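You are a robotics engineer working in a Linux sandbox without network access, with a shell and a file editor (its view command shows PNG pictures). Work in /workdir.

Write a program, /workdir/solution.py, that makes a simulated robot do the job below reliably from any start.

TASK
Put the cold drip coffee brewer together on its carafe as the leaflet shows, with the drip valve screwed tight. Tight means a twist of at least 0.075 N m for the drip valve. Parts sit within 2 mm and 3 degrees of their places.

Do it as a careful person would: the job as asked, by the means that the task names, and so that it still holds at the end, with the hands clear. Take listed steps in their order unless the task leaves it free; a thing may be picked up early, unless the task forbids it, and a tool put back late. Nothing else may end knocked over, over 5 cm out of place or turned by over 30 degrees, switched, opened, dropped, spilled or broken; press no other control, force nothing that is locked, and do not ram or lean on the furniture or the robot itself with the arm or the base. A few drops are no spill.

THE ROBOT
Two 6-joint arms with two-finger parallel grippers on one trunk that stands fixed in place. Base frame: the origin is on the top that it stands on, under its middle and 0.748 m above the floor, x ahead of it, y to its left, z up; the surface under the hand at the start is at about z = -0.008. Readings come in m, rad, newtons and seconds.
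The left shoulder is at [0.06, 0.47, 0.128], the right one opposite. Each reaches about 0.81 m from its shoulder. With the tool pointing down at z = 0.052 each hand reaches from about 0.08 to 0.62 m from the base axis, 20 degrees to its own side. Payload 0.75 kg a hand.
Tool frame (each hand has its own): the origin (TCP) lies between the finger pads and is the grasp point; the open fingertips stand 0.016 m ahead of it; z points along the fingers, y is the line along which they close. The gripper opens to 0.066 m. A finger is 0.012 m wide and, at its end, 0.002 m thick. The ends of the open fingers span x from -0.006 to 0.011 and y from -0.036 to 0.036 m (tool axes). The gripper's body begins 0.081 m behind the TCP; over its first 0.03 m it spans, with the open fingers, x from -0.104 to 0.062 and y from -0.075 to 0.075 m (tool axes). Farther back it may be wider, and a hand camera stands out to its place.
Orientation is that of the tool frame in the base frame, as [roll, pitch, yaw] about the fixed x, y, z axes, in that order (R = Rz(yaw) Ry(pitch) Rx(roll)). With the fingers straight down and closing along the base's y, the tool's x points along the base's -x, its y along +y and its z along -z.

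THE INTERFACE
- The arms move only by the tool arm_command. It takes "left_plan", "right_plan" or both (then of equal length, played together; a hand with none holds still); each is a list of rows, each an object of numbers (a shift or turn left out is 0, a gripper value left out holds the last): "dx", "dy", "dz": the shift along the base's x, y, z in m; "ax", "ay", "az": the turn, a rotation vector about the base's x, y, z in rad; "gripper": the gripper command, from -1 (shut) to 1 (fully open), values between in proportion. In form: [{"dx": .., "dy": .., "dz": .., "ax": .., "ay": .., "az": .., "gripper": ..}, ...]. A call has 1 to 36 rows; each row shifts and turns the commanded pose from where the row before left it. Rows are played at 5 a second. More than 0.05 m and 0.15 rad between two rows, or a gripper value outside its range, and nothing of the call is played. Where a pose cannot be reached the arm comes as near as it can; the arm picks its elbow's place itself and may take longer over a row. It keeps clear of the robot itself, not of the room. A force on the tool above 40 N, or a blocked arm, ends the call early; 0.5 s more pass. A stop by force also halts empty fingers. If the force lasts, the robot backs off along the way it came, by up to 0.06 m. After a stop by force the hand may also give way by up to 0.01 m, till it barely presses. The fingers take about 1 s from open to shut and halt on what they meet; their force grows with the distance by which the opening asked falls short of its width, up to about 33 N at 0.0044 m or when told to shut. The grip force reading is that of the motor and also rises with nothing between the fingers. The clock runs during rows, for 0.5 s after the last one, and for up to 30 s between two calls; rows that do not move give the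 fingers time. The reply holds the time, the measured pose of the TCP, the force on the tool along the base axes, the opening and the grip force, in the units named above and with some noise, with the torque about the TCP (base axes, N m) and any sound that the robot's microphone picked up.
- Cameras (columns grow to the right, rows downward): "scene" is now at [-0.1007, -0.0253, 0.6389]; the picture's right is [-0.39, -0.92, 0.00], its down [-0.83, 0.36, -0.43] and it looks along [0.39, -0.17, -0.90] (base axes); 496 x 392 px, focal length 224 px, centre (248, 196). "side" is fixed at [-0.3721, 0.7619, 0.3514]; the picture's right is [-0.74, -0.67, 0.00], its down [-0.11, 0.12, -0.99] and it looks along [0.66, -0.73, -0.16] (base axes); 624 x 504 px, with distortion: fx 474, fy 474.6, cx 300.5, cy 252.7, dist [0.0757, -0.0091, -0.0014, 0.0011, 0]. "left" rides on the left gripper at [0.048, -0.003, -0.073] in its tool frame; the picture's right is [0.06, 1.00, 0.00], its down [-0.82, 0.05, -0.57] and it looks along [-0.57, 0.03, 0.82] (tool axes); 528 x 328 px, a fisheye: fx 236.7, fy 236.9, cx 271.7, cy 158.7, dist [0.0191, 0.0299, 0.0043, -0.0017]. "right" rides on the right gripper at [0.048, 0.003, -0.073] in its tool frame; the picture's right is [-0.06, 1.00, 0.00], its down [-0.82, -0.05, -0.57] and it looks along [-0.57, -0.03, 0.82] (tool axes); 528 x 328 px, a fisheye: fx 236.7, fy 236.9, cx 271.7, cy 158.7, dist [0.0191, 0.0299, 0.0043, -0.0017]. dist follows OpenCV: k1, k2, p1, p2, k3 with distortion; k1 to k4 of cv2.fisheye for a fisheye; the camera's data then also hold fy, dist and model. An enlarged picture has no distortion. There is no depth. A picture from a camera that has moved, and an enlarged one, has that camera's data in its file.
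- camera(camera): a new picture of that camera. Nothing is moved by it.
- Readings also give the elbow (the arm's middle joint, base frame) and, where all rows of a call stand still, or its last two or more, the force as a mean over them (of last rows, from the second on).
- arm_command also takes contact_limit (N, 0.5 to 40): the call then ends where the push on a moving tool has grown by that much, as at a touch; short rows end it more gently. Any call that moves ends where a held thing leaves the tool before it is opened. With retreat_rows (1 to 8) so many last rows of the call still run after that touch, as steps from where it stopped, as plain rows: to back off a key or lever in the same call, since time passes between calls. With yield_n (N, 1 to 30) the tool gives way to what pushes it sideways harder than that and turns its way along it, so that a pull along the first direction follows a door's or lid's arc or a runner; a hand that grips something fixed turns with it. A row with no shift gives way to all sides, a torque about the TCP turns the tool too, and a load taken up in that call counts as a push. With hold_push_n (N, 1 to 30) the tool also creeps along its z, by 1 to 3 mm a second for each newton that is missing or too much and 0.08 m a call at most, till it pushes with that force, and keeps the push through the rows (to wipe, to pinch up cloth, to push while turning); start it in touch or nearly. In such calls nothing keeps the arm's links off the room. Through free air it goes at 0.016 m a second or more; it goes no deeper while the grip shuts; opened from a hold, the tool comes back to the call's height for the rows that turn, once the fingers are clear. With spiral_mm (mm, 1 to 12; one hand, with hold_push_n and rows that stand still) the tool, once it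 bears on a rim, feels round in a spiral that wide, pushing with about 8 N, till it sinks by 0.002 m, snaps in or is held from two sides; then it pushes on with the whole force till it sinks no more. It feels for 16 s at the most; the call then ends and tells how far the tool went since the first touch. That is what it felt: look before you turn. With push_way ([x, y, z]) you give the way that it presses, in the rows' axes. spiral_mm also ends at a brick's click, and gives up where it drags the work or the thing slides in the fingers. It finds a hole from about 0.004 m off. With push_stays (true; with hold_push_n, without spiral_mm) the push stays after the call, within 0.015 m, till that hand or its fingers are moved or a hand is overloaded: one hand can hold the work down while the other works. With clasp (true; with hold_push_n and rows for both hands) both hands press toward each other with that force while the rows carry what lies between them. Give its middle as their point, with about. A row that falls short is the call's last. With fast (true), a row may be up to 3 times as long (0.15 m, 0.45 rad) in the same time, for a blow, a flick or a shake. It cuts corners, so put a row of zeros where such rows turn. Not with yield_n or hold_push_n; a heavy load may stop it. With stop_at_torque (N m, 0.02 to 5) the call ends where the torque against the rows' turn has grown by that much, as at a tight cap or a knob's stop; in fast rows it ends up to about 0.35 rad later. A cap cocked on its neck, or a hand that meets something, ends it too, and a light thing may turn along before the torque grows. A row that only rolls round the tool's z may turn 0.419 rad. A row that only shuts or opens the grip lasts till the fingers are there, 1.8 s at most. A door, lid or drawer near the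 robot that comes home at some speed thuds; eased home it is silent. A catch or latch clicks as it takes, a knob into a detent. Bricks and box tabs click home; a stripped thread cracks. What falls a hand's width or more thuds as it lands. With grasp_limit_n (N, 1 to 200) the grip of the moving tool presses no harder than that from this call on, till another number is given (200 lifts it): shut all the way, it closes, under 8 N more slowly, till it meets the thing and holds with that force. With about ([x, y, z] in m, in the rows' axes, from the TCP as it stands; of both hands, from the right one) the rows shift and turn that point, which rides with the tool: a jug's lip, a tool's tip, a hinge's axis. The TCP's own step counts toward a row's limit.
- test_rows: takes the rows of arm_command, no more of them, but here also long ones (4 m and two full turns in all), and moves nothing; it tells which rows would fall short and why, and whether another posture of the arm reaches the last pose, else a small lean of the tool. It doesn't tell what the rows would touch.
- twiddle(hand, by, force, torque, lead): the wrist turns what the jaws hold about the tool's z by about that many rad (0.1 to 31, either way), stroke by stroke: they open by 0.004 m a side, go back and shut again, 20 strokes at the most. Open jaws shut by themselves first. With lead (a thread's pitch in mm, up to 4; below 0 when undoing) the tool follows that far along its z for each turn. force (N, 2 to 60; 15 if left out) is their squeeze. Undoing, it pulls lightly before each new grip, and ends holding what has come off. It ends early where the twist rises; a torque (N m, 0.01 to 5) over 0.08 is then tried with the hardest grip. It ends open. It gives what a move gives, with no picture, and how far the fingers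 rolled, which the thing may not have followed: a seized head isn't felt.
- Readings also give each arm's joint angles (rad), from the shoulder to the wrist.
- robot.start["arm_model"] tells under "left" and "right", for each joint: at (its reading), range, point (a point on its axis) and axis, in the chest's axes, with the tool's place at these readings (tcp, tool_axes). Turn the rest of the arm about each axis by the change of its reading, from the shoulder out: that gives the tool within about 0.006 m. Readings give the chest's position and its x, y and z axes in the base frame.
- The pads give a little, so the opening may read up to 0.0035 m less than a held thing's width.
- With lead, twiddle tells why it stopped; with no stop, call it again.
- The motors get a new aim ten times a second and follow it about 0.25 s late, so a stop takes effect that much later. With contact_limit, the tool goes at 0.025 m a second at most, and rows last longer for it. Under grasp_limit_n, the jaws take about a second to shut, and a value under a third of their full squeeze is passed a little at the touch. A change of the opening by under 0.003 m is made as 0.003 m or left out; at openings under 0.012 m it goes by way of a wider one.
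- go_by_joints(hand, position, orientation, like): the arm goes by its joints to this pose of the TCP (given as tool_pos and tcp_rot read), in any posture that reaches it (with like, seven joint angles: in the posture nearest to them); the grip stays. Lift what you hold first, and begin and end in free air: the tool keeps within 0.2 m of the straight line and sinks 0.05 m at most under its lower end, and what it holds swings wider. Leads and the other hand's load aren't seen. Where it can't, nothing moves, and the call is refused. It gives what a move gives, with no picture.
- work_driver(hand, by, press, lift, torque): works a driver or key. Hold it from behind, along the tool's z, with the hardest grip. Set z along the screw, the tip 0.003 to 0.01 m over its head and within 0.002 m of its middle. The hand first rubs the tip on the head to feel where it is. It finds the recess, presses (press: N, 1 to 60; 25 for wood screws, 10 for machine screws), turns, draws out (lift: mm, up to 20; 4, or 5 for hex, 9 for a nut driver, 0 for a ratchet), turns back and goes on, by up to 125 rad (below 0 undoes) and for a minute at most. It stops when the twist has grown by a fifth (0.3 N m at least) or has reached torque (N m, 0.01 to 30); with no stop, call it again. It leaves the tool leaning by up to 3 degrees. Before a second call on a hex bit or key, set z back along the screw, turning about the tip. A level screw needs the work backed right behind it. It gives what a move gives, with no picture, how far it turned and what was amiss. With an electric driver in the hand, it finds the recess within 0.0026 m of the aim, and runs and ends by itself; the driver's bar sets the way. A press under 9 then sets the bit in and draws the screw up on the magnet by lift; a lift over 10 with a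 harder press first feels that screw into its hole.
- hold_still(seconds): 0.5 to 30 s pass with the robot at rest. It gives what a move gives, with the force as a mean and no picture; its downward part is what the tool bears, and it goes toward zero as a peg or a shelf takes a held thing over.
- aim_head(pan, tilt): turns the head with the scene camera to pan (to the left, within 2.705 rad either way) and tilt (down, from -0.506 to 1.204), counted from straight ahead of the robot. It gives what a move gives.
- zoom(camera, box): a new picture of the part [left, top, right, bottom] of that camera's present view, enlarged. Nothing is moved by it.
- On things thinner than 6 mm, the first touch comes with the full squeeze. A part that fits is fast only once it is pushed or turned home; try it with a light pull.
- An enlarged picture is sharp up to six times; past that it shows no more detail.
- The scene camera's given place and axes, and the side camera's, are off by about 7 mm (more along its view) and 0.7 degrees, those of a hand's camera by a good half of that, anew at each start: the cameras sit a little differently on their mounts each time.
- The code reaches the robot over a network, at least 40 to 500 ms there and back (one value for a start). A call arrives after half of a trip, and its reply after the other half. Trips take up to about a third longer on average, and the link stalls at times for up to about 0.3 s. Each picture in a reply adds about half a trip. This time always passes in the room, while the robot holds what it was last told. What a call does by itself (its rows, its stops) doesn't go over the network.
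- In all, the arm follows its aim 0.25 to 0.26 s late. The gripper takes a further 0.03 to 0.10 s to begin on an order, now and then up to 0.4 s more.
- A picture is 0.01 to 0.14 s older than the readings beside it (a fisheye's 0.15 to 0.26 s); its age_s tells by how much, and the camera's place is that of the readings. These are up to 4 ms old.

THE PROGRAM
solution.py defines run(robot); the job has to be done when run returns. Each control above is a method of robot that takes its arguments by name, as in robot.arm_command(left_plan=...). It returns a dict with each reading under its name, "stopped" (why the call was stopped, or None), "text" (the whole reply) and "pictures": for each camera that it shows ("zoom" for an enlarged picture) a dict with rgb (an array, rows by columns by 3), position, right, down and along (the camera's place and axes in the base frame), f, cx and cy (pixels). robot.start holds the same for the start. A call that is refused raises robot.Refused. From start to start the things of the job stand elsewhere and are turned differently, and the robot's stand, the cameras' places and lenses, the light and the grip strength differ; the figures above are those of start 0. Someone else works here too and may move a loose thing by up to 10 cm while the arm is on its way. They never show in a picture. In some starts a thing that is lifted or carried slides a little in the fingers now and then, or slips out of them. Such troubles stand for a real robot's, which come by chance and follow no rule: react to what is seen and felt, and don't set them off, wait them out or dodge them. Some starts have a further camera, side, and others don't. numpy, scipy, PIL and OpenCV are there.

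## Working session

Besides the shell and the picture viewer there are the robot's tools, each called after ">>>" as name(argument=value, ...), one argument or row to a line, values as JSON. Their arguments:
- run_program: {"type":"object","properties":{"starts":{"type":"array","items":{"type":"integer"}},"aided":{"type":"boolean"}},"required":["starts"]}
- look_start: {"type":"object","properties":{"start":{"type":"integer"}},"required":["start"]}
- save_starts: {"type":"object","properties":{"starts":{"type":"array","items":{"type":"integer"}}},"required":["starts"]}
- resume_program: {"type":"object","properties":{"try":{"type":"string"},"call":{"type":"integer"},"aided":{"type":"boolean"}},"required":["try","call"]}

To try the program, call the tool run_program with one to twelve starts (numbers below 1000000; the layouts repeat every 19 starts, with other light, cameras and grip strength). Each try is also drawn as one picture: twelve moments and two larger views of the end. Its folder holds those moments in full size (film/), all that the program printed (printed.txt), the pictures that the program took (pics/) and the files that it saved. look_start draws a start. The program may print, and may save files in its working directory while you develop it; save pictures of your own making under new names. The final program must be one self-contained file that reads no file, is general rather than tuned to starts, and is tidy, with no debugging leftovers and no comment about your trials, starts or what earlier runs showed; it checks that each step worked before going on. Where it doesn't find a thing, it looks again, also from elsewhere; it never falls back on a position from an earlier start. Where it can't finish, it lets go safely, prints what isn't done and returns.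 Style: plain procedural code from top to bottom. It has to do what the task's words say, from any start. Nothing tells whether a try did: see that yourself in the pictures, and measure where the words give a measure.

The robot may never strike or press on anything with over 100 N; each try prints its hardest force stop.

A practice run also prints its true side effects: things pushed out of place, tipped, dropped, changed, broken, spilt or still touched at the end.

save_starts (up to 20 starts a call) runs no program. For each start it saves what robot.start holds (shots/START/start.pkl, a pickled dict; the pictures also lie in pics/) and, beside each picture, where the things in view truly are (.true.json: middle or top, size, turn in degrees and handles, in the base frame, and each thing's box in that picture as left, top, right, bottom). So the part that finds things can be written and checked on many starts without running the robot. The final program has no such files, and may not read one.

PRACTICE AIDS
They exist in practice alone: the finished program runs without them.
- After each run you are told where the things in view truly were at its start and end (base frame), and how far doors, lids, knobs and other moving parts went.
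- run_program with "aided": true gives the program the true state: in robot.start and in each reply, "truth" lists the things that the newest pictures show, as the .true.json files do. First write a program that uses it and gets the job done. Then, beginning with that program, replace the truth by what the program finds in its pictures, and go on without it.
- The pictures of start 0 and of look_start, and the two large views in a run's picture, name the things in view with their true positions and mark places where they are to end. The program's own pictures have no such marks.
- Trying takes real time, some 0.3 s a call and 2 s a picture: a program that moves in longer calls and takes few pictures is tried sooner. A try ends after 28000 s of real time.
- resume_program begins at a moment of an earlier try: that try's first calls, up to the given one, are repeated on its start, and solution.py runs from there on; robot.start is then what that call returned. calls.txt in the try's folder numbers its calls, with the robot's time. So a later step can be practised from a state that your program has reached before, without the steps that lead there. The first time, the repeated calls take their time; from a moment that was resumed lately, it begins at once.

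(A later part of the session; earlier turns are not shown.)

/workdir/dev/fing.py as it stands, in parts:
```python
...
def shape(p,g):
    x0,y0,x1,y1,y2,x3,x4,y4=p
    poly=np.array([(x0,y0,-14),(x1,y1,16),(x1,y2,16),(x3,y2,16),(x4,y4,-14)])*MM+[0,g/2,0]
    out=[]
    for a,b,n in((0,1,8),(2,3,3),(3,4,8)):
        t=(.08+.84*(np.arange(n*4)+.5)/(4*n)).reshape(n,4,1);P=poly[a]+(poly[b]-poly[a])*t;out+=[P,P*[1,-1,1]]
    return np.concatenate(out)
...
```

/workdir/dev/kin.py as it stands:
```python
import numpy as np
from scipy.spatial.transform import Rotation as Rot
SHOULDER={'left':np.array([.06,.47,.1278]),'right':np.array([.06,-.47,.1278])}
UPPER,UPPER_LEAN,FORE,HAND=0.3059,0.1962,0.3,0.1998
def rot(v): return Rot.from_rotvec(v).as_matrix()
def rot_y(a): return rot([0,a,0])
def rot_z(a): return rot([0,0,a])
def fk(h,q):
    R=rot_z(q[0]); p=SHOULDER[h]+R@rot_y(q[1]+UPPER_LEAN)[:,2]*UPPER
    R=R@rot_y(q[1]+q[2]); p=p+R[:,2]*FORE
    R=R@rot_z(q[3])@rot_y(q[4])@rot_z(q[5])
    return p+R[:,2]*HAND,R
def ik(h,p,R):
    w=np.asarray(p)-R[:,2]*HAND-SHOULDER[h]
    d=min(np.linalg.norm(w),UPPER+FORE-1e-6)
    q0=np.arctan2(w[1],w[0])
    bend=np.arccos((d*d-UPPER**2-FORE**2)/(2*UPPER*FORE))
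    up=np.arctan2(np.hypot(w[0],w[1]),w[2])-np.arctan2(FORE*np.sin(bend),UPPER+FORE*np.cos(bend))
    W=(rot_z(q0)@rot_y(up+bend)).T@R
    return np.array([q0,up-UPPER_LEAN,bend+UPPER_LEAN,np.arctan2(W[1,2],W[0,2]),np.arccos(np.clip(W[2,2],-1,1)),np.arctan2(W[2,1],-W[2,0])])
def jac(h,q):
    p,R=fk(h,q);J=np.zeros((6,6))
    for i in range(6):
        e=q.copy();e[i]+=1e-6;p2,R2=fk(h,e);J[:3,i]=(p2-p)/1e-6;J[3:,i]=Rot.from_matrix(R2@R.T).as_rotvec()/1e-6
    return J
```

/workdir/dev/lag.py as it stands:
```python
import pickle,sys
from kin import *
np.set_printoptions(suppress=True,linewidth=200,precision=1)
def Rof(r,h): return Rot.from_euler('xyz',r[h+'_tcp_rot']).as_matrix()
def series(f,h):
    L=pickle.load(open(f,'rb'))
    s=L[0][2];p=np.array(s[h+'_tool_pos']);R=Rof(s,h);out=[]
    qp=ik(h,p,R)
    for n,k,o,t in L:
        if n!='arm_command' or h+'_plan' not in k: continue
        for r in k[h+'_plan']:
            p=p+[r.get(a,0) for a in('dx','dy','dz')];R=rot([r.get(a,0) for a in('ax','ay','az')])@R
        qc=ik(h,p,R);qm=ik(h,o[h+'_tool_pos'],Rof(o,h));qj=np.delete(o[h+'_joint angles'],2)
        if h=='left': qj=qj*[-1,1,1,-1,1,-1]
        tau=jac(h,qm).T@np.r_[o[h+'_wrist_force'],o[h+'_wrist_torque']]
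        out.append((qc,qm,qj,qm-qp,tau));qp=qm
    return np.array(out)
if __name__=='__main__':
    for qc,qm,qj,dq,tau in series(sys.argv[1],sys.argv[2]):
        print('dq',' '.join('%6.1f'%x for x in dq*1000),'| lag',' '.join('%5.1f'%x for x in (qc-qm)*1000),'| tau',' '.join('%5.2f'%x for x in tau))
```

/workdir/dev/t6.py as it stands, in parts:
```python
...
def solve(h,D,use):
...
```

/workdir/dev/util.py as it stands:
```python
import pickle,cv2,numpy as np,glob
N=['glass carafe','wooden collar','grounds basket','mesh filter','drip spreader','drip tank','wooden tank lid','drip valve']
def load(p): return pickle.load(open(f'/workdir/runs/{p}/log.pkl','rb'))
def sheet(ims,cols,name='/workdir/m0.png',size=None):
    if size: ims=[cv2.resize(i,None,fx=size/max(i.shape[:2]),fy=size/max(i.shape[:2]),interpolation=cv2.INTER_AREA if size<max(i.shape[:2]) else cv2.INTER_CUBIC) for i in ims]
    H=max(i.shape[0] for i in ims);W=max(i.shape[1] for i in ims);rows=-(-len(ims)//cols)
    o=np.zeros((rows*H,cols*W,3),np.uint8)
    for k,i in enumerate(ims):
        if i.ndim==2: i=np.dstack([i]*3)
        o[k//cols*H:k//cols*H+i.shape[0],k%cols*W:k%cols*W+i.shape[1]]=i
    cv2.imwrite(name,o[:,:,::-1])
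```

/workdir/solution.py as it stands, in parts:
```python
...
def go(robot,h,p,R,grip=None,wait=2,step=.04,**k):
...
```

View /workdir/m0.png

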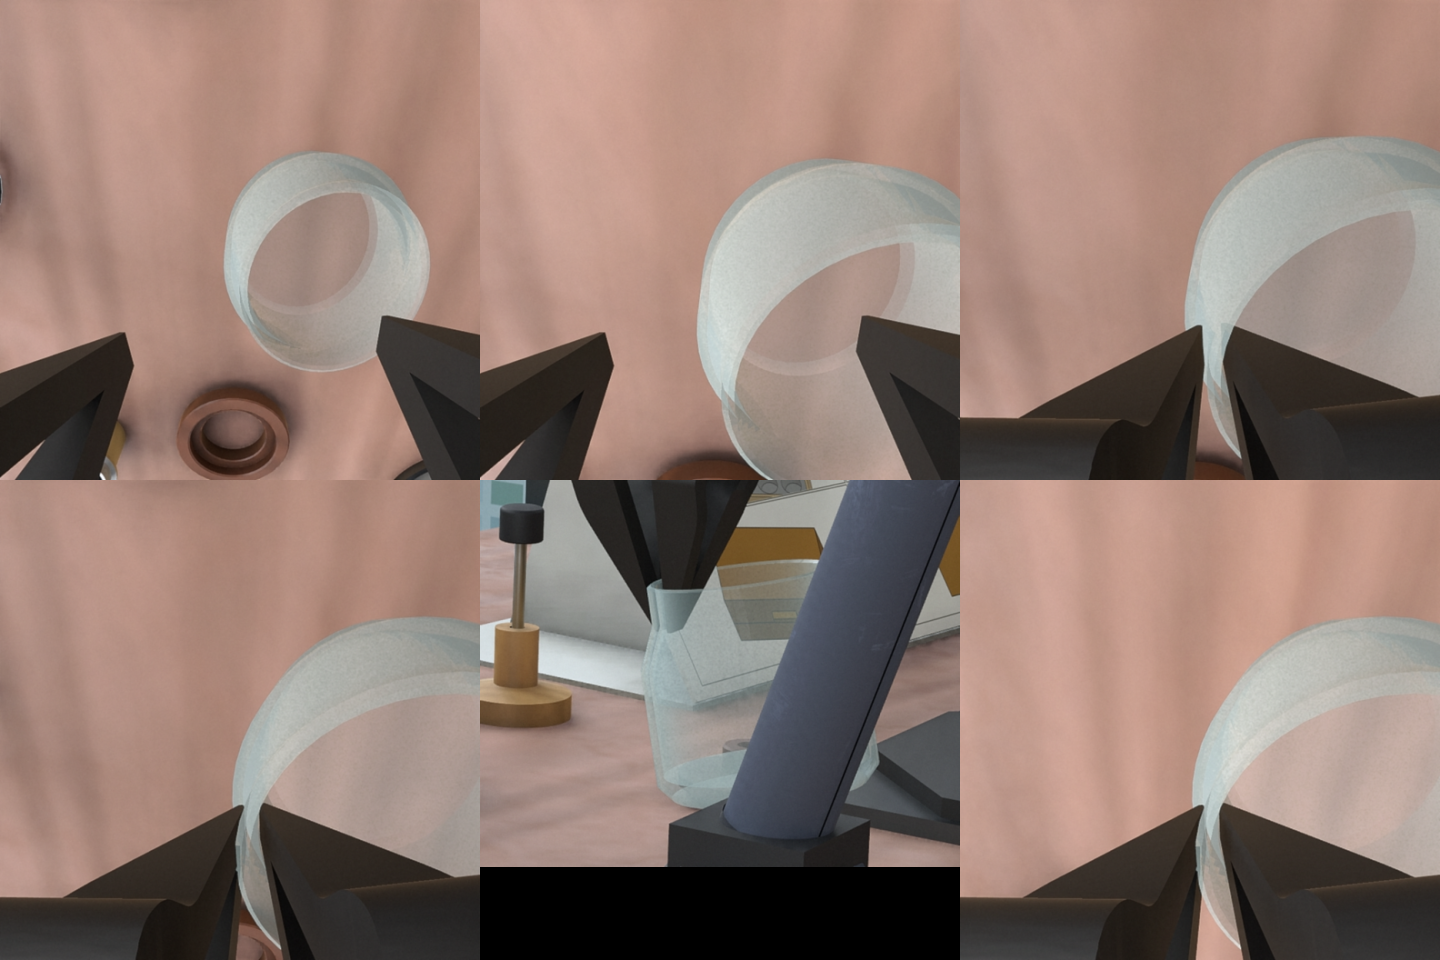

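```bash
cd /workdir/dev && cat > lag2.py <<'EOF'
from lag import *
import matplotlib; matplotlib.use('Agg'); import matplotlib.pyplot as plt
EOF
python lag2.py 2>&1 | tail -1; cat > lag2.py <<'EOF'
from lag import *
for s in (7,4,15):
  for h in ('right','left'):
    A=series(f'../runs/005_start{s}/log.pkl',h);qc,qm,qj,dq,tau=A.transpose(1,0,2)
    lag=(qc-qm+np.pi)%(2*np.pi)-np.pi
    a=qm[:,1]+.196;b=qm[:,1]+qm[:,2];r=.306*np.sin(a)+.3*np.sin(b)
    out=[]
    for j in range(6):
        t=''
        for sg in(1,-1):
            m=dq[:,j]*sg>.01
            if m.sum()<4: t+=' -';continue
            X=np.c_[np.ones(m.sum()),(r[m]-.4)*10];c=np.linalg.lstsq(X,lag[m,j]*1000,rcond=None)[0]
            t+=' %5.1f%+.1f~%.1f'%(c[0],c[1],np.median(abs(X@c-lag[m,j]*1000))*1.48)
        out.append(t)
    print(s,h[0],'|'.join(out))
    print('   tau/lag',[ '%.0f,%.2f~%.2f'%(*np.polyfit(lag[:,j],tau[:,j],1),np.std(tau[:,j]-np.polyval(np.polyfit(lag[:,j],tau[:,j],1),lag[:,j]))) for j in range(6)])
EOF
python lag2.py
```

```text
ModuleNotFoundError: No module named 'matplotlib'
7 r    2.0+2.4~6.8  -0.4+0.1~9.9|   7.7-6.7~11.0 -21.4-9.3~8.6|   0.8-6.5~11.2  -4.3+0.3~11.0| -12.8-2.3~6.1 -14.0-4.0~7.6|  -4.3+1.7~7.2  -9.6+4.7~12.5|  -1.5-1.2~10.9  -2.1-4.0~8.0
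   tau/lag ['3,0.04~0.48', '8,0.39~1.05', '-141,0.76~3.41', '-0,0.05~0.28', '53,0.61~2.24', '-0,0.00~0.04']
7 l   -2.3+5.0~4.8  -6.3-2.9~4.9|   0.9+2.4~11.4 -26.5-3.7~5.5|  14.3-5.3~7.7  11.3-3.8~18.6|  13.8+4.6~5.4  12.8-0.6~2.9| -15.6+1.6~10.9 -17.0+2.1~9.6|  -2.3+4.2~4.4  -1.1+4.9~5.2
   tau/lag ['-2,-0.05~0.49', '-2,0.57~1.23', '-153,2.51~3.88', '5,-0.11~0.20', '43,0.77~2.74', '-0,-0.00~0.03']
4 r    4.1-0.9~4.2  -0.1-1.3~4.7|   4.3-5.1~5.1 -29.8-8.8~5.0|   5.3-2.7~5.4  -9.1+3.6~8.7|  -7.6+0.2~6.7 -11.9-0.0~7.1|   2.3+1.1~7.6  -3.5+3.4~9.6|   7.8+0.3~7.8   3.1-2.9~8.1
   tau/lag ['-12,0.02~0.48', '19,0.90~1.26', '-299,0.44~2.64', '-10,-0.09~0.28', '118,0.70~2.45', '-1,0.01~0.04']
4 l   -6.2+13.3~11.7 -14.4+6.2~2.9|   6.1-8.9~12.2 -23.4-5.5~9.0|  17.3-7.8~9.6  16.1-3.9~21.3|  23.9-3.8~5.1  18.5-2.2~7.0| -29.0+0.8~12.8 -29.5+8.8~18.6|  -3.7+12.4~11.8  -6.2+12.2~15.7
   tau/lag ['2,0.08~0.62', '1,0.60~1.46', '-135,2.88~3.78', '-8,0.14~0.22', '26,0.64~2.54', '-0,-0.01~0.04']
15 r    7.3-1.0~3.7   4.5-0.8~6.4|   1.3-10.7~8.0 -26.0-6.7~8.1|  11.0-4.6~8.3   6.0+14.2~15.7| -14.2-0.4~5.3 -17.8-1.7~5.3| -13.6-0.8~9.0 -12.9+4.3~12.2|   6.3-1.1~9.8   3.7-4.3~8.0
   tau/lag ['3,-0.04~0.47', '17,0.73~0.90', '-109,1.80~3.80', '-2,-0.01~0.24', '19,0.50~2.52', '0,-0.00~0.04']
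15 l   -1.9+14.7~13.0 -11.7+3.5~3.1|   7.6-5.0~15.9 -27.1-7.3~8.8|  20.8-3.3~12.1   8.2-3.8~19.3|  20.2-1.0~6.5  14.3-4.3~9.5| -19.3+4.7~16.4 -23.3+3.4~18.6|  -1.5+14.2~12.7  -7.6+4.0~13.5
   tau/lag ['-4,-0.05~0.57', '18,0.89~0.90', '-148,3.08~3.79', '-6,0.08~0.20', '36,1.10~2.84', '1,0.00~0.04']
```

```bash
cd /workdir && df -h . | tail -1; ls runs/008_start0 runs/008_start0/pics; du -sh runs/*; cat runs/008_start0/pics/*4_zoom.json; head -12 runs/008_start0/calls.txt | cut -c1-200; ls runs/005_start7/pics | wc -l
```

```text
/dev/vda        252G  1.9G   80G   3% /
runs/008_start0:
calls.txt
film
film.png
log.pkl
pics
printed.txt
solution.py

runs/008_start0/pics:
000_left.json
000_left.png
000_right.json
000_right.png
000_scene.json
000_scene.png
000_side.json
000_side.png
004_zoom.json
004_zoom.png
006_zoom.json
006_zoom.png
008_zoom.json
008_zoom.png
011_zoom.json
011_zoom.png
012_zoom.json
012_zoom.png
015_zoom.json
015_zoom.png
14M	runs/002_start0
21M	runs/003_start0
60M	runs/004_start4
60M	runs/004_start6
62M	runs/004_start7
65M	runs/005_start15
65M	runs/005_start4
66M	runs/005_start7
28M	runs/006_start0
28M	runs/007_start0
15M	runs/008_start0
{"position": [0.1633, -0.276, 0.2175], "right": [-0.9979, 0.0638, 0.0038], "down": [0.0542, 0.8116, 0.5817], "along": [0.0341, 0.5808, -0.8134], "f": 409.7, "cx": 268.3, "cy": 446.1, "age_s": 0.202}1 3.5 s arm_command
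2 5.5 s arm_command
3 5.9 s zoom
4 7.8 s arm_command
5 8.3 s zoom
6 10.4 s arm_command
7 10.8 s zoom
8 12.7 s arm_command
9 13.1 s zoom
10 13.8 s zoom
11 15.9 s arm_command
12 16.2 s zoom
158
```

```bash
mkdir -p /workdir/src && cd /workdir/src && cat > a_base.py <<'EOF'
"""Puts the cold drip brewer together on its carafe and screws the drip valve tight.

Every part is a body of revolution, so it is found by fitting its outline to the edges in a picture.
One Kalman filter holds the places of the parts and the errors of the arms and cameras.
"""
from types import SimpleNamespace

import cv2
import numpy as np
from numpy.linalg import inv, norm, solve
from scipy.spatial.transform import Rotation

MM = 0.001
UP = np.array([0.0, 0.0, 1.0])

# ---------------------------------------------------------------- the parts (mm)

# Cross-sections as (radius, height). Solid ones hide what lies behind them, glass does not.
SOLID = {
    "collar": [[(24.15, 0), (30.4, 0), (32.2, 1.8), (32.2, 9), (41, 9), (41, 22), (40, 23), (32.85, 23),
                (31.65, 21.8), (31.65, 14), (25.15, 14), (24.15, 13), (24.15, 0)]],
    "lid": [[(3.8, 0), (25.9, 0), (27.3, 1.4), (27.3, 6.9), (31, 6.9), (31, 11.9), (30, 13), (12, 13),
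             (12, 25), (11, 26), (5.5, 26), (3.8, 24), (3.8, 0)]],
    "basket": [[(0, 0), (21.4, 0), (23.35, 1.9), (23.35, 40), (27, 40), (27, 42.1), (23.35, 42.1),
                (23.35, 52), (21.25, 52), (20.3, 50.9), (20.3, 3), (0, 3)]],
    "tank": [[(4, 33.4), (7, 33.4), (7, 50.1), (5.65, 50.1), (4, 47.6), (4, 33.4)],
             [(31.01, 2.2), (31.1, 2.2), (31.1, 12.1), (31.01, 12.1), (31.01, 2.2)]],
    "spreader": [[(0, 0), (18.5, 0), (19.7, 1.2), (19.7, 6), (24.5, 6), (24.5, 17), (21.4, 17), (21.4, 8),
                  (0, 8)]],
    "stand": [[(0, 0), (28, 0), (28, 12), (10.95, 12), (10.95, 45), (0, 45)]],
    "valve": [[(0, 0), (2, 0), (3, 2), (3, 85), (9, 85), (10.55, 85.7), (11, 87), (11, 101.2),
               (10.35, 102.3), (8.9, 103), (0, 103)]],
    "filter": [[(0, 0), (18.5, 0), (19.6, 0.9), (19.6, 2.9), (1.95, 2.9), (1.95, 28.5), (6, 29), (6.5, 29.8),
                (6.5, 38.6), (6.2, 39.5), (5, 40), (0, 40)]],
    "carafe": [],
}
GLASS = {
    "carafe": [[(0, 0), (38, 0), (43, 5.6), (43, 51.2), (36, 69), (36, 84.2), (34.5, 85), (33, 84.2),
                (33, 68.5), (39.9, 50.9), (39.9, 8.6), (0, 8.6)]],
    "tank": [[(31, 12.01), (31, 106), (27.85, 106)], [(31, 93.5)], [(31, 92)], [(27.85, 36.1)]],
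}
# Corners (section, index) so gentle that they show only on the silhouette.
GENTLE = {
    "carafe": [(0, i) for i in (2, 3, 4, 8, 9)],
    "filter": [(0, i) for i in range(5, 11)],
    "valve": [(0, i) for i in range(4, 10)],
    "tank": [(0, 0), (2, 0)],
    "stand": [(0, 3)],
    "basket": [(0, 4)],
}
SECTIONS = {name: [np.array(s) * MM for s in SOLID[name] + GLASS.get(name, [])] for name in SOLID}
RADIUS = {name: np.vstack(SECTIONS[name])[:, 0].max() for name in SOLID}
HEIGHT = {name: np.vstack(SECTIONS[name])[:, 1].max() for name in SOLID}

# The leaflet's steps: what each part sits on, and how high its foot lies above that part's foot.
STEPS = {
    "collar": ("carafe", 76), "basket": ("collar", -26), "filter": ("basket", 3), "spreader": ("basket", 46),
    "tank": ("collar", 14), "lid": ("tank", 99), "valve": ("tank", 50),
}
VALVE_IN_STAND = 3.7

# How a part is held: distance of the grip from its axis (a wall is pinched where the part is too wide),
# height of the fingertips, width between them, and how much wider they open to let go.
GRIPS = {
    "carafe": (34.5, 73, 3, 16), "collar": (36.3, 16, 9.4, 12), "basket": (0, 44.5, 46.7, 6),
    "filter": (0, 33, 13, 6), "spreader": (0, 9.5, 49, 12), "tank": (0, 90, 62, 4), "lid": (0, 17, 24, 14),
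    "valve": (0, 91, 22, 14),
}

# ---------------------------------------------------------------- the robot (m)

SHOULDER = {"left": np.array([0.06, 0.47, 0.1278]), "right": np.array([0.06, -0.47, 0.1278])}
UPPER_ARM, UPPER_LEAN, FOREARM, HAND = 0.3059, 0.1962, 0.3, 0.1998
WRIST_REACH = 0.582
JOINT_LOW = np.array([-2.9, -1.7, 0.1, -1.4, -1.7, -2.85])
JOINT_HIGH = np.array([2.9, 1.18, 3.0, 1.4, 2.13, 2.85])
FULL_GAP = 0.066
TIPS = np.array([0.004, 0.0, 0.016])    # the point between the fingertips, in the tool frame
HAND_VIEW = [150, 0, 390, 150]          # the part of a hand camera's view that shows the work


class GiveUp(Exception):
    """The job cannot be finished."""


class Again(Exception):
    """A step did not work and has to be tried anew."""


# ---------------------------------------------------------------- frames and kinematics

def rot(vector):
    return cv2.Rodrigues(np.array(vector, float))[0]


def frame(shift=(0, 0, 0), turn=(0, 0, 0)):
    pose = np.eye(4)
    pose[:3, :3] = turn if np.ndim(turn) == 2 else rot(turn)
    pose[:3, 3] = shift
    return pose


def apply(pose, points):
    return points @ pose[:3, :3].T + pose[:3, 3]


def nudged(pose, step):
    """The pose shifted and turned about its own origin by six numbers."""
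    return frame(pose[:3, 3] + step[:3], rot(step[3:]) @ pose[:3, :3])


def step_between(start, end):
    turn = Rotation.from_matrix(end[:3, :3] @ start[:3, :3].T).as_rotvec()
    return np.r_[end[:3, 3] - start[:3, 3], turn]


def raised(pose, by):
    return frame(UP * by) @ pose


def tilt_of(pose):
    return np.arccos(np.clip(pose[2, 2], -1, 1))


def forward(hand, q):
    waist = rot([0, 0, q[0]])
    forearm = waist @ rot([0, q[1] + q[2], 0])
    tool = forearm @ rot([0, 0, q[3]]) @ rot([0, q[4], 0]) @ rot([0, 0, q[5]])
    elbow = SHOULDER[hand] + waist @ rot([0, q[1] + UPPER_LEAN, 0])[:, 2] * UPPER_ARM
    return frame(elbow + forearm[:, 2] * FOREARM + tool[:, 2] * HAND, tool)


def wrist_of(hand, pose):
    return pose[:3, 3] - pose[:3, 2] * HAND - SHOULDER[hand]


def inverse(hand, pose):
    wrist = wrist_of(hand, pose)
    waist = np.arctan2(wrist[1], wrist[0])
    bend = np.arccos(min(1, (wrist @ wrist - UPPER_ARM ** 2 - FOREARM ** 2) / (2 * UPPER_ARM * FOREARM)))
    upper = np.arctan2(norm(wrist[:2]), wrist[2])
    upper -= np.arctan2(FOREARM * np.sin(bend), UPPER_ARM + FOREARM * np.cos(bend))
    rest = (rot([0, 0, waist]) @ rot([0, upper + bend, 0])).T @ pose[:3, :3]
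    return np.array([waist, upper - UPPER_LEAN, bend + UPPER_LEAN, np.arctan2(rest[1, 2], rest[0, 2]),
                     tilt_of(rest), np.arctan2(rest[2, 1], -rest[2, 0])])


# ---------------------------------------------------------------- what the robot believes

def new_world(robot):
    """All that is known: the filter's state, what rests on what, and the last readings."""
    w = SimpleNamespace(robot=robot, slot={}, rests={}, arms={}, random=np.random.default_rng(0), overview=None)
    w.spread = {"table": [0.01], "scene": [0.008] * 3 + [0.014] * 3}
    for hand in SHOULDER:
        w.spread[hand, "joints"] = [0.04, 0.025, 0.025, 0.08, 0.04, 0.04]
        w.spread[hand, "sag"] = [0.01, 0.01]
        w.spread[hand, "base"] = [0.007] * 3 + [0.015, 0.015, 0]
        w.spread[hand, "tool"] = [0.003] * 3 + [0.005] * 3
        w.spread[hand, "wander"] = [0.0008] * 3 + [0.003] * 3
        w.spread[hand, "camera"] = [0.004] * 3 + [0.005] * 3
        arm = w.arms[hand] = SimpleNamespace(held=None, way=np.ones(6, int), looks=0)
        arm.lag = np.array([[-3, -22, -11, -3, -5, -2], [3, 6, 5, 3, 5, 2]]) * 0.001
    size = 0
    for key, spread in {**w.spread, **{name: [0] * 6 for name in SOLID}}.items():
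        w.slot[key] = slice(size, size + len(spread))
        size += len(spread)
    w.mean, w.cov = np.zeros(size), np.zeros((size, size))
    for key, spread in w.spread.items():
        loosen(w, key, spread)
    take_readings(w, robot.start)
    for hand, arm in w.arms.items():
        arm.order, arm.last_look = arm.q, arm.q
        arm.mount = inv(forward(hand, arm.q)) @ given_camera(robot.start["pictures"][hand])
    return w


def take_readings(w, reply):
    for hand, arm in w.arms.items():
        turn = Rotation.from_euler("xyz", reply[hand + "_tcp_rot"]).as_matrix()
        arm.q = inverse(hand, frame(reply[hand + "_tool_pos"], turn))
        arm.gap = reply[hand + "_finger_gap"]
        arm.twist = -turn[:, 2] @ reply[hand + "_wrist_torque"]


def given_camera(picture):
    axes = np.array([picture["right"], picture["down"], picture["along"]]).T
    return frame(picture["position"], Rotation.from_matrix(axes).as_matrix())


def loosen(w, key, spread, keep=1.0):
    """Keeps that share of what is known about an entry of the state, and adds new doubt to it."""
    slot = w.slot[key]
    w.mean[slot] *= keep
    w.cov[slot] *= keep
    w.cov[:, slot] *= keep
    w.cov[slot, slot] += np.diag(np.square(spread))


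def doubt(sideways, along, tilt):
    return [sideways * MM, sideways * MM, along * MM, tilt, tilt, 0]


def rest_on(w, name, parent, pose, spread):
    """From now on the part goes with its parent (table, part or hand), in whose frame it has this pose."""
    w.rests[name] = (parent, pose)
    loosen(w, name, spread, keep=0)


def true_tool(w, hand, q, state=None):
    """Where the tool really is when the motors read q."""
    state = w.mean if state is None else state
    joints, sag, base, tool, wander = (state[w.slot[hand, k]] for k in ("joints", "sag", "base", "tool", "wander"))
    forearm_load = 0.5 * np.sin(q[1] + q[2])
    q = q + joints + [0, sag[0] * (0.9 * np.sin(q[1] + UPPER_LEAN) + forearm_load), sag[1] * forearm_load, 0, 0, 0]
    stand = nudged(frame(SHOULDER[hand]), base) @ frame(-SHOULDER[hand])
    return nudged(stand @ forward(hand, q), wander) @ frame(tool[:3], tool[3:])


def joints_for(w, hand, pose):
    """What the motors must read for the tool really to be at this pose."""
    aim = pose
    for _ in range(5):
        q = inverse(hand, aim)
        aim = pose @ inv(true_tool(w, hand, q)) @ forward(hand, q)
    return inverse(hand, aim)


def pose_of(w, name, state=None):
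    """The pose of the table, a tool or a part in the base frame."""
    state = w.mean if state is None else state
    if name == "table":
        return frame(UP * state[w.slot["table"]])
    if name in w.arms:
        return true_tool(w, name, w.arms[name].q, state)
    parent, pose = w.rests[name]
    top = UP * HEIGHT[name]
    return pose_of(w, parent, state) @ pose @ nudged(frame(top), state[w.slot[name]]) @ frame(-top)


def camera_of(w, view, state=None):
    state = w.mean if state is None else state
    if view.camera == "scene":
        return view.given @ nudged(np.eye(4), state[w.slot["scene"]])
    mount = nudged(w.arms[view.camera].mount, state[w.slot[view.camera, "camera"]])
    return pose_of(w, view.camera, state) @ mount


def pile(w, name):
    """The part and all that rests on it."""
    return [name] + [above for child, (parent, _) in w.rests.items() if parent == name for above in pile(w, child)]


def on_table(w):
    return [name for name in SOLID if name in w.rests and w.rests[name][0] == "table"]


EOF
cat > b_vision.py <<'EOF'
# ---------------------------------------------------------------- outlines

def make_view(camera, picture, gap=None):
    image = cv2.GaussianBlur(np.sqrt(picture["rgb"].astype(np.float32) + 10) * 22, (0, 0), 0.8)
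    grey = image.mean(2, keepdims=True)
    return SimpleNamespace(camera=camera, given=given_camera(picture), image=grey + (image - grey) * 2.5, gap=gap,
                           f=picture["f"], centre=np.array([picture["cx"], picture["cy"]]) - 0.5,
                           clear=np.ones(image.shape[:2], np.uint8), maps={})


def project(view, points):
    return view.centre + view.f * points[..., :2] / np.maximum(points[..., 2:], 0.005)


def shares(count):
    """Evenly spaced numbers between 0 and 1, four for each of so many pieces."""
    return (np.arange(count * 4) + 0.5).reshape(count, 4) / (count * 4)


def around(radius, angle, height):
    return np.stack(np.broadcast_arrays(radius * np.cos(angle), radius * np.sin(angle), height), -1)


def part_outline(name, eye):
    """Short pieces of the part's rims and silhouette as seen from eye, and a point just outside each."""
    pieces, probes = [], []
    distance, bearing = norm(eye[:2]) + 1e-9, np.arctan2(eye[1], eye[0])
    for k, section in enumerate(SECTIONS[name]):
        sides = np.diff(section, axis=0)
        lengths = norm(sides, axis=1)
        outward = np.c_[sides[:, 1], -sides[:, 0]] / lengths[:, None]
        closed = len(section) > 2 and np.array_equal(section[0], section[-1])
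        for i, (r, z) in enumerate(section[:len(section) - closed]):
            if r == 0 or (i and lengths[i - 1] < 0.3 * MM):
                continue
            angles = bearing + 2 * np.pi * shares(int(np.clip(800 * r, 10, 28)))
            if (k, i) in GENTLE.get(name, []):
                sight = np.broadcast_arrays(distance * np.cos(angles.mean(1) - bearing) - r, eye[2] - z)
                angles = angles[((outward[[i - 1, i]] @ sight).prod(0) < 0) & (i > 0)]
            near = [outward[j] for j in (i - 1, i) if (j >= 0 or closed) and j < len(sides)]
            probe = section[i] + 0.05 * MM * sum(near)
            pieces.append(around(r, angles, z))
            probes.append(around(probe[0], angles.mean(1), probe[1]))
        for (r, z), side, length, (out, up) in zip(section, sides, lengths, outward):
            grazing = out * r + up * (z - eye[2])
            if abs(out) < 0.3 or length < 2.5 * MM or abs(grazing) > 0.98 * abs(out) * distance:
                continue
            along = shares(int(np.ceil(length / 0.0053)))
            for angle in bearing + np.arccos(grazing / (out * distance)) * np.array([1, -1]):
                pieces.append(around(r + along * side[0], angle, z + along * side[1]))
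                probes.append(pieces[-1].mean(1) + 0.1 * MM * around(out, angle, up))
    return np.concatenate(pieces), np.concatenate(probes)


def both_fingers(points, gap):
    """Points given in mm from a finger's pad, in the tool frame for either finger."""
    points = np.array(points) * MM + [0, gap / 2, 0]
    return [points, points * [1, -1, 1]]


def finger_outline(gap):
    edges = [((15.2, 15.5, -14), (9.1, 3, 16), 8), ((9.1, 0, 16), (-0.35, 0, 16), 4), ((-0.35, 0, 16), (-11.3, 3, -14), 8)]
    pieces = [a + np.subtract(b, a) * (0.08 + 0.84 * shares(count))[..., None] for a, b, count in edges]
    return np.concatenate(both_fingers(np.concatenate(pieces), gap))


def mask_fingers(w, view):
    tool = inv(camera_of(w, view)) @ pose_of(w, view.camera)
    wedge = [(x, y, 16) for x in (-0.4, 9.1) for y in (0, 3)] + [(x, y, -52) for x in (-25.5, 23) for y in (6.9, 31)]
    knuckle = [(x, y, z) for x, z in ((20, -36), (28.5, -42), (31, -50), (-25, -55)) for y in (6, 30)]
    for corners in both_fingers(wedge, view.gap) + both_fingers(knuckle, view.gap):
        cv2.fillConvexPoly(view.clear, cv2.convexHull(project(view, apply(tool, corners)).astype(np.int32)), 0)
    view.clear = cv2.erode(view.clear, np.ones((9, 9)))


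def hidden_by(name, eye, points):
    """Which of the points the part hides from the eye, all in the part's frame."""
    hidden, sight = np.zeros(len(points), bool), eye - points
    flat, level = points[:, :2], sight[:, :2]
    with np.errstate(all="ignore"):
        for section in SECTIONS[name][:len(SOLID[name])]:
            for (r0, z0), (r1, z1) in zip(section[:-1], section[1:]):
                if z0 == z1:
                    t = (z0 - points[:, 2]) / sight[:, 2]
                    r = norm(flat + t[:, None] * level, axis=1)
                    hidden |= (t > 0) & (t < 1) & ((r - r0) * (r - r1) < 0)
                    continue
                slope = (r1 - r0) / (z1 - z0)
                r, dr = r0 + slope * (points[:, 2] - z0), slope * sight[:, 2]
                a, b, c = (level ** 2).sum(1) - dr ** 2, (flat * level).sum(1) - r * dr, (flat ** 2).sum(1) - r ** 2
                t = (-b + np.sqrt(b * b - a * c) * [[1], [-1]]) / a
                z = points[:, 2] + t * sight[:, 2]
                hidden |= ((t > 0) & (t < 1) & ((z - z0) * (z - z1) < 0)).any(0)
    return hidden


def visible_outline(view, name, poses):
    """The pieces of a thing's outline that the view shows, given all poses in the camera's frame."""
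    if name in SHOULDER:
        return apply(poses[name], finger_outline(view.gap))
    pieces, probes = (apply(poses[name], points) for points in part_outline(name, inv(poses[name])[:3, 3]))
    pixels, size = project(view, pieces), np.array(view.clear.shape[::-1])
    shown = ((pixels > 3) & (pixels < size - 4)).all((1, 2)) & (norm(pixels[:, 0] - pixels[:, -1], axis=1) > 0.7)
    columns, rows = np.round(pixels[shown]).astype(int).T
    shown[shown] = view.clear[rows, columns].all(0)
    for other, pose in poses.items():
        if other in SOLID and shown.any():
            middle = apply(pose, UP * HEIGHT[other] / 2)
            passing = norm(np.cross(probes[shown], middle), axis=1) / norm(probes[shown], axis=1)
            if passing.min() < np.hypot(RADIUS[other], HEIGHT[other] / 2):
                back = inv(pose)
                shown[shown] = ~hidden_by(other, back[:3, 3], apply(back, probes[shown]))
    return pieces[shown]


# ---------------------------------------------------------------- fitting outlines to edges

def normals_of(pixels):
    tangent = np.gradient(pixels, axis=1)
    tangent /= norm(tangent, axis=2, keepdims=True) + 1e-9
    return tangent[..., ::-1] * [1, -1]


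def rough_scores(view, pieces, moves):
    """How well the pieces lie along edges of their own direction, after each of the moves."""
    shrink = max(1, round(view.f * MM / pieces[..., 2].mean()))
    if shrink not in view.maps:
        small = cv2.resize(view.image, None, fx=1 / shrink, fy=1 / shrink, interpolation=cv2.INTER_AREA)
        small = cv2.GaussianBlur(small, (0, 0), 0.6)
        dx, dy = cv2.Sobel(small, -1, 1, 0) / 8, cv2.Sobel(small, -1, 0, 1) / 8
        xx, yy, xy = (dx * dx).sum(2), (dy * dy).sum(2), (dx * dy).sum(2)
        strongest = cv2.dilate(xx + yy, np.ones((3, 3))) + 25
        view.maps[shrink] = cv2.GaussianBlur(np.dstack([xx - yy, 2 * xy]) / strongest[..., None], (0, 0), 1)
    nx, ny = normals_of(project(view, pieces[:, [0, 3]]))[:, 0].T
    at = (project(view, pieces.mean(1) + moves) + 0.5) / shrink - 0.5
    found = cv2.remap(view.maps[shrink], at.astype(np.float32), None, cv2.INTER_LINEAR)
    return (found[..., 0] @ (nx * nx - ny * ny) + found[..., 1] @ (2 * nx * ny)) / len(pieces)


def edges_across(view, pixels, reach):
    """Offset and strength (0 to 1) of the edges that run beside each piece."""
    steps = np.arange(-reach - 1, reach + 1.01, 0.5)
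    at = (pixels[:, :, None] + normals_of(pixels)[:, :, None] * steps[:, None]).reshape(-1, len(steps), 2)
    colours = cv2.remap(view.image, at.astype(np.float32), None, cv2.INTER_CUBIC, borderMode=cv2.BORDER_REPLICATE)
    colours = colours.reshape(len(pixels), 4, len(steps), 3).mean(1)
    slope = norm(colours[:, 2:] - colours[:, :-2], axis=2)
    before, here, after = slope[:, :-2], slope[:, 1:-1], slope[:, 2:]
    offset = steps[2:-2] + 0.25 * np.clip((before - after) / np.minimum(before + after - 2 * here, -1e-6), -1, 1)
    return offset, ((here > before) & (here >= after)) * here ** 2 / (here ** 2 + 16)


def outline_and_motion(view, names, poses):
    """The visible pieces of these things, and how their middles move with the things' six numbers each."""
    pieces, motion = [], []
    for i, name in enumerate(names):
        pieces.append(visible_outline(view, name, poses))
        lever = pieces[-1].mean(1) - poses[name][:3, 3]
        motion.append(np.zeros((len(lever), 3, 6 * len(names))))
        motion[-1][:, :, 6 * i:6 * i + 3] = np.eye(3)
        motion[-1][:, :, 6 * i + 3:6 * i + 6] = np.cross(lever[:, None], np.eye(3))
    return np.concatenate(pieces), np.concatenate(motion)


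def search(w, view, names, poses, prior):
    """The correction, drawn from the prior, that brings the outlines nearest to edges."""
    pieces, motion = outline_and_motion(view, names, poses)
    some = w.random.permutation(len(pieces))[:110]
    pieces, motion = pieces[some], motion[some]
    root = np.linalg.cholesky(prior)
    best = np.zeros((1, len(prior)))
    for count, scale in ((6000, 1.4), (60, 0.4), (40, 0.15)):
        trials = np.repeat(best, count, axis=0)
        trials += scale * w.random.standard_normal(trials.shape) @ root.T
        moves = (trials @ motion.reshape(-1, len(prior)).T).reshape(len(trials), -1, 3)
        best = trials[np.argsort(-rough_scores(view, pieces, moves))[:30]]
    return best[0]


def refine(view, names, poses, prior, change):
    """Draws the outlines onto the nearest edges. Gives the score, the correction and the edges' information."""
    widest = max(1.5, 1.5 * MM * view.f / max(poses[names[0]][2, 3], 0.1))
    for width in [*np.geomspace(widest, 1, 5), 1, 1]:
        now = {**poses, **{name: nudged(poses[name], step) for name, step in zip(names, change.reshape(-1, 6))}}
        pieces, motion = outline_and_motion(view, names, now)
        if len(pieces) < 12:
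            return 0.0, change, None
        pixels, middle = project(view, pieces), pieces.mean(1)
        across = normals_of(pixels).mean(1) * view.f / middle[:, 2:]
        flow = np.einsum("pi,pij->pj", np.c_[across, -(across * middle[:, :2]).sum(1) / middle[:, 2]], motion)
        offset, strength = edges_across(view, pixels, np.ceil(3 * width + 1))
        step = np.zeros(len(change))
        for _ in range(12):
            weight = strength * np.exp(-0.5 * ((offset - (flow @ step)[:, None]) / width) ** 2)
            trust = 1 / (weight.sum(1) + 0.3) / width ** 2
            information = flow.T @ (flow * (trust * weight.sum(1))[:, None])
            pull = flow.T @ (trust * (weight * offset).sum(1))
            step = solve(prior @ information + np.eye(len(step)), prior @ pull - change)
        change = change + step
    return weight.max(1).mean(), change, information


def poses_in(w, view, names, state=None):
    eye = inv(camera_of(w, view, state))
    return {name: eye @ pose_of(w, name, state) for name in names}


def expectation(w, view, names, state):
    """The things' poses in the camera's frame, their derivative by the state, and their covariance."""
    poses = np.array(list(poses_in(w, view, names, state).values()))
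    slope = np.zeros((6 * len(names), len(state)))
    for i in np.flatnonzero(np.diag(w.cov)):
        other = state.copy()
        other[i] += 1e-6
        moved = np.array(list(poses_in(w, view, names, other).values()))
        turn = moved[:, :3, :3] @ poses[:, :3, :3].transpose(0, 2, 1)
        slope[:, i] = np.c_[(moved - poses)[:, :3, 3], turn[:, [2, 0, 1], [1, 2, 0]]].ravel() * 1e6
    prior = slope @ w.cov @ slope.T
    for i, place in enumerate(poses[:, :3, 3]):
        prior[6 * i:6 * i + 3, 6 * i:6 * i + 3] += np.outer(place, place) * 0.003 ** 2 + np.eye(3) * 0.0001 ** 2
        prior[6 * i + 3:6 * i + 6, 6 * i + 3:6 * i + 6] += np.eye(3) * 0.004 ** 2
    return poses, slope, prior


def observe(w, view, names, enough=0.5):
    """Fits these things in the view and learns from it if they match.

    Gives the share of their outline that lies on edges, or None if too little of it can be seen.
    """
    poses = poses_in(w, view, [*w.rests, *names])
    if sum(len(visible_outline(view, name, poses)) for name in names) < 25:
        return None
    prior = expectation(w, view, names, w.mean)[2]
    starts = [np.zeros(len(prior)), search(w, view, names, poses, prior)]
    score, change, information = max((refine(view, names, poses, prior, s) for s in starts), key=lambda fit: fit[0])
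    if score >= enough:
        fitted = [nudged(poses[name], step) for name, step in zip(names, change.reshape(-1, 6))]
        pull, state = solve(prior, change), w.mean
        for _ in range(3):
            expected, slope, prior = expectation(w, view, names, state)
            miss = np.concatenate([step_between(a, b) for a, b in zip(expected, fitted)]) + slope @ (state - w.mean)
            gain = w.cov @ slope.T @ inv(np.eye(len(prior)) + information @ prior)
            state = w.mean + gain @ (information @ miss + pull)
        cov = w.cov - gain @ information @ slope @ w.cov
        w.mean, w.cov = state, (cov + cov.T) / 2
    return score


EOF
cat > /workdir/dev/tail0.py <<'EOF'

import pickle as _pk, time as _tm
LOG=[]
class Rec:
    def __init__(s,r): s.r=r; s.start=r.start; s.Refused=r.Refused; LOG.append(('start',{},r.start,''));s.tag='';s.n=0
    def __getattr__(s,n):
        f=getattr(s.r,n)
        def g(**k):
            t=_tm.time(); s.n+=1; o=f(**k); o['real']=_tm.time()-t; LOG.append((n,k,o,s.tag)); return o
        return g
EOF
cat > /workdir/src/c_motion.py <<'EOF'
# ---------------------------------------------------------------- moving

def command(w, hand, rows):
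    reply = w.robot.arm_command(**{hand + "_plan": rows})
    take_readings(w, reply)
    return reply


def drive(w, hand, path, stride=0.035, free=True):
    """Takes the joints along a path of readings.

    A joint stays behind its order by a lag that depends on the way it turns. The orders lead by that
    lag, which is measured anew after each move through free air.
    """
    arm = w.arms[hand]
    rows, last, joints = [], arm.q, np.arange(6)
    for q in path:
        arm.way = np.where(abs(q - last) > 0.0008, q > last, arm.way)
        order = q + arm.lag[arm.way, joints]
        step = step_between(forward(hand, arm.order), forward(hand, order))
        count = int(max(norm(step[:3]) / stride, norm(step[3:]) / 0.145)) + 1
        rows += [dict(zip(("dx", "dy", "dz", "ax", "ay", "az"), (step / count).tolist()))] * count
        arm.order, last = order, q
    rows.append({"dx": 0.0})
    for first in range(0, len(rows), 36):
        stopped = command(w, hand, rows[first:first + 36])["stopped"]
        if stopped:
            arm.order = arm.q
            raise Again(stopped)
    if free:
        arm.lag[arm.way, joints] = np.clip(arm.order - arm.q, -0.05, 0.05)


EOF
cd /workdir && cat src/a_base.py src/b_vision.py src/c_motion.py dev/tail0.py - > solution.py <<'EOF'
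def run(robot):
    robot=Rec(robot);w=new_world(robot)
    try:
        for h,s in (('left',1),('right',-1)):
            q=joints_for(w,h,frame([.25,.46*s,.29],[0,np.pi,0]))
            drive(w,h,np.linspace(w.arms[h].q,q,6)[1:])
        robot.aim_head(pan=0,tilt=1.06)
        robot.camera(camera='scene')
        for r in (49,147,245):
            for c in range(0,496,124): robot.zoom(camera='scene',box=[c,r,c+124,r+98])
    finally: _pk.dump(LOG,open('log.pkl','wb'))
EOF
```

```text
(no output)
```

>>> run_program(
  starts=[1,2,5],
)

```text
start 1: the program ran to its end; ended at 9 s after 16 calls; force stops 0; side effects: none; picture: runs/009_start1/film.png
truly, at the start (base frame, m): glass carafe middle [0.302, -0.255, 0.041], turned 84.0 degrees; wooden collar middle [0.238, -0.096, 0.01], turned -61.0 degrees; grounds basket middle [0.362, -0.151, 0.025], turned 119.0 degrees; mesh filter middle [0.373, 0.045, 0.019], turned -122.0 degrees; drip spreader middle [0.388, -0.063, 0.007], turned 115.0 degrees; drip tank middle [0.188, -0.223, 0.052], turned -110.0 degrees; wooden tank lid middle [0.027, -0.163, 0.012], turned -34.0 degrees; drip valve middle [0.271, -0.466, 0.054], turned 93.0 degrees; arcade stick case middle [0.411, 0.461, 0.044], turned -104.0 degrees; small black button middle [0.339, 0.273, 0.011], turned 76.0 degrees; small black button middle [0.28, 0.287, 0.011], turned 76.0 degrees; shaft sleeve middle [0.424, 0.246, 0.021], turned 76.0 degrees; valve stand middle [0.272, -0.466, 0.021], turned -87.0 degrees; small black button middle [0.324, 0.213, 0.011], turned 76.0 degrees; arcade stick leaflet middle [0.705, 0.388, 0.131], turned -104.0 degrees; dust washer middle [0.41, 0.19, 0.02], turned 76.0 degrees
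truly, at the end (base frame, m): glass carafe middle [0.302, -0.255, 0.041], turned 84.0 degrees; wooden collar middle [0.238, -0.096, 0.01], turned -61.0 degrees; grounds basket middle [0.362, -0.151, 0.025], turned 119.0 degrees; mesh filter middle [0.373, 0.045, 0.019], turned -122.0 degrees; drip spreader middle [0.388, -0.063, 0.007], turned 115.0 degrees; drip tank middle [0.188, -0.223, 0.052], turned -110.0 degrees; wooden tank lid middle [0.027, -0.163, 0.012], turned -34.0 degrees; drip valve middle [0.271, -0.466, 0.054], turned 93.0 degrees; valve stand middle [0.272, -0.466, 0.021], turned -87.0 degrees; arcade stick case middle [0.411, 0.461, 0.044], turned -104.0 degrees; small black button middle [0.28, 0.287, 0.011], turned 76.0 degrees; small black button middle [0.339, 0.273, 0.011], turned 76.0 degrees; tea set leaflet middle [0.238, -0.748, 0.131], turned -104.0 degrees; small orange button middle [0.265, 0.228, 0.011], turned 76.0 degrees; small black button middle [0.324, 0.213, 0.011], turned 76.0 degrees; shaft sleeve middle [0.424, 0.246, 0.021], turned 76.0 degrees

start 2: the program ran to its end; ended at 11 s after 16 calls; force stops 0; side effects: none; picture: runs/009_start2/film.png
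truly, at the start (base frame, m): glass carafe middle [0.377, -0.047, 0.04], turned 129.0 degrees; wooden collar middle [0.257, 0.088, 0.009], turned -109.0 degrees; grounds basket middle [0.445, 0.076, 0.024], turned 142.0 degrees; mesh filter middle [0.148, 0.23, 0.018], turned 52.0 degrees; drip spreader middle [0.352, 0.193, 0.006], turned 22.0 degrees; drip tank middle [0.424, -0.203, 0.051], turned -100.0 degrees; wooden tank lid middle [0.144, -0.088, 0.011], turned -71.0 degrees; drip valve middle [0.254, -0.232, 0.053], turned 81.0 degrees; valve stand middle [0.255, -0.232, 0.02], turned -99.0 degrees; small orange button middle [0.343, 0.316, 0.01], turned 86.0 degrees; ball top middle [0.431, 0.303, 0.022], turned 86.0 degrees; small black button middle [0.282, 0.321, 0.01], turned 86.0 degrees; small black button middle [0.347, 0.377, 0.01], turned 86.0 degrees; small orange button middle [0.287, 0.382, 0.01], turned 86.0 degrees; dust washer middle [0.436, 0.369, 0.019], turned 86.0 degrees; peg board middle [0.436, 0.367, 0.01], turned -94.0 degrees
truly, at the end (base frame, m): glass carafe middle [0.377, -0.047, 0.04], turned 129.0 degrees; wooden collar middle [0.257, 0.088, 0.009], turned -109.0 degrees; grounds basket middle [0.445, 0.076, 0.024], turned 142.0 degrees; mesh filter middle [0.148, 0.23, 0.018], turned 52.0 degrees; drip spreader middle [0.352, 0.193, 0.006], turned 22.0 degrees; drip tank middle [0.424, -0.203, 0.051], turned -100.0 degrees; wooden tank lid middle [0.144, -0.088, 0.011], turned -71.0 degrees; drip valve middle [0.254, -0.232, 0.053], turned 81.0 degrees; small black button middle [0.291, 0.443, 0.01], turned 86.0 degrees; small orange button middle [0.287, 0.382, 0.01], turned 86.0 degrees; tea set leaflet middle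 [0.426, -0.585, 0.13], turned -94.0 degrees; small black button middle [0.352, 0.438, 0.01], turned 86.0 degrees; small black button middle [0.347, 0.377, 0.01], turned 86.0 degrees; small black button middle [0.282, 0.321, 0.01], turned 86.0 degrees; small orange button middle [0.343, 0.316, 0.01], turned 86.0 degrees; shaft sleeve middle [0.44, 0.427, 0.02], turned 86.0 degrees

start 5: the program ran to its end; ended at 9 s after 16 calls; force stops 0; side effects: none; picture: runs/009_start5/film.png
truly, at the start (base frame, m): glass carafe middle [0.334, -0.292, 0.034], turned -135.0 degrees; wooden collar middle [0.225, 0.129, 0.003], turned -24.0 degrees; grounds basket middle [0.225, 0.016, 0.018], turned 48.0 degrees; mesh filter middle [0.201, 0.238, 0.012], turned 116.0 degrees; drip spreader middle [0.305, -0.063, 0.0], turned 66.0 degrees; drip tank middle [0.437, 0.041, 0.045], turned -5.0 degrees; wooden tank lid middle [0.151, -0.152, 0.005], turned -57.0 degrees; drip valve middle [0.193, -0.268, 0.047], turned 56.0 degrees; shaft sleeve middle [0.441, 0.37, 0.014], turned 77.0 degrees; small black button middle [0.355, 0.395, 0.004], turned 77.0 degrees; arcade stick case middle [0.423, 0.584, 0.037], turned -103.0 degrees; small black button middle [0.296, 0.408, 0.004], turned 77.0 degrees; dust washer middle [0.428, 0.314, 0.013], turned 77.0 degrees; small black button middle [0.342, 0.335, 0.004], turned 77.0 degrees; small orange button middle [0.283, 0.349, 0.004], turned 77.0 degrees; peg board middle [0.428, 0.312, 0.004], turned -103.0 degrees
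truly, at the end (base frame, m): glass carafe middle [0.334, -0.292, 0.034], turned -135.0 degrees; wooden collar middle [0.225, 0.129, 0.003], turned -24.0 degrees; grounds basket middle [0.225, 0.016, 0.018], turned 48.0 degrees; mesh filter middle [0.201, 0.238, 0.012], turned 116.0 degrees; drip spreader middle [0.305, -0.063, 0.0], turned 66.0 degrees; drip tank middle [0.437, 0.041, 0.045], turned -5.0 degrees; wooden tank lid middle [0.151, -0.152, 0.005], turned -57.0 degrees; drip valve middle [0.193, -0.268, 0.047], turned 56.0 degrees; tea set leaflet middle [0.272, -0.627, 0.125], turned -102.0 degrees; small black button middle [0.296, 0.408, 0.004], turned 77.0 degrees; small orange button middle [0.283, 0.349, 0.004], turned 77.0 degrees; small black button middle [0.355, 0.395, 0.004], turned 77.0 degrees; small black button middle [0.342, 0.335, 0.004], turned 77.0 degrees; small black button middle [0.269, 0.289, 0.004], turned 77.0 degrees; shaft sleeve middle [0.441, 0.37, 0.014], turned 77.0 degrees; small orange button middle [0.329, 0.276, 0.004], turned 77.0 degrees
```

```bash
cd /workdir/dev && python -c "
from util import *
ims=[]
for s in (1,2,5):
    L=load('009_start%d'%s);P=[o['pictures']['zoom'] for n,k,o,t in L if n=='zoom']
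    print([(p['f'],p['cx'],p['cy'],p['rgb'].shape[:2]) for p in P[:6]],P[0]['position'],[round(o['real'],1) for n,k,o,t in L[1:]])
    ims.append(np.vstack([np.hstack([p['rgb'] for p in P[i:i+4]]) for i in (0,4,8)]))
sheet(ims[:2],1,size=1400)
"
```

```text
[(924.6, 992.0, 588.0, (392, 496)), (924.6, 496.0, 588.0, (392, 496)), (924.6, 0.0, 588.0, (392, 496)), (924.6, -496.0, 588.0, (392, 496)), (924.6, 992.0, 196.0, (392, 496)), (924.6, 496.0, 196.0, (392, 496))] [-9.010e-02 -1.000e-04  6.437e-01] [1.3, 1.3, 0.8, 0.7, 0.8, 0.8, 0.7, 0.7, 0.7, 0.7, 0.8, 0.7, 0.9, 0.6, 0.8, 0.7]
[(775.2, 992.0, 588.0, (392, 496)), (775.2, 496.0, 588.0, (392, 496)), (775.2, 0.0, 588.0, (392, 496)), (775.2, -496.0, 588.0, (392, 496)), (775.2, 992.0, 196.0, (392, 496)), (775.2, 496.0, 196.0, (392, 496))] [-0.0902  0.      0.6436] [2.4, 2.5, 1.1, 0.7, 0.7, 0.6, 0.7, 0.5, 0.8, 0.7, 0.6, 0.7, 0.7, 0.7, 0.7, 0.6]
[(753.7, 992.0, 588.0, (392, 496)), (753.7, 496.0, 588.0, (392, 496)), (753.7, 0.0, 588.0, (392, 496)), (753.7, -496.0, 588.0, (392, 496)), (753.7, 992.0, 196.0, (392, 496)), (753.7, 496.0, 196.0, (392, 496))] [-9.020e-02  1.000e-04  6.435e-01] [1.4, 1.4, 0.8, 1.2, 0.5, 0.9, 0.9, 0.9, 0.8, 0.8, 0.7, 0.6, 0.8, 0.8, 0.8, 0.8]
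```

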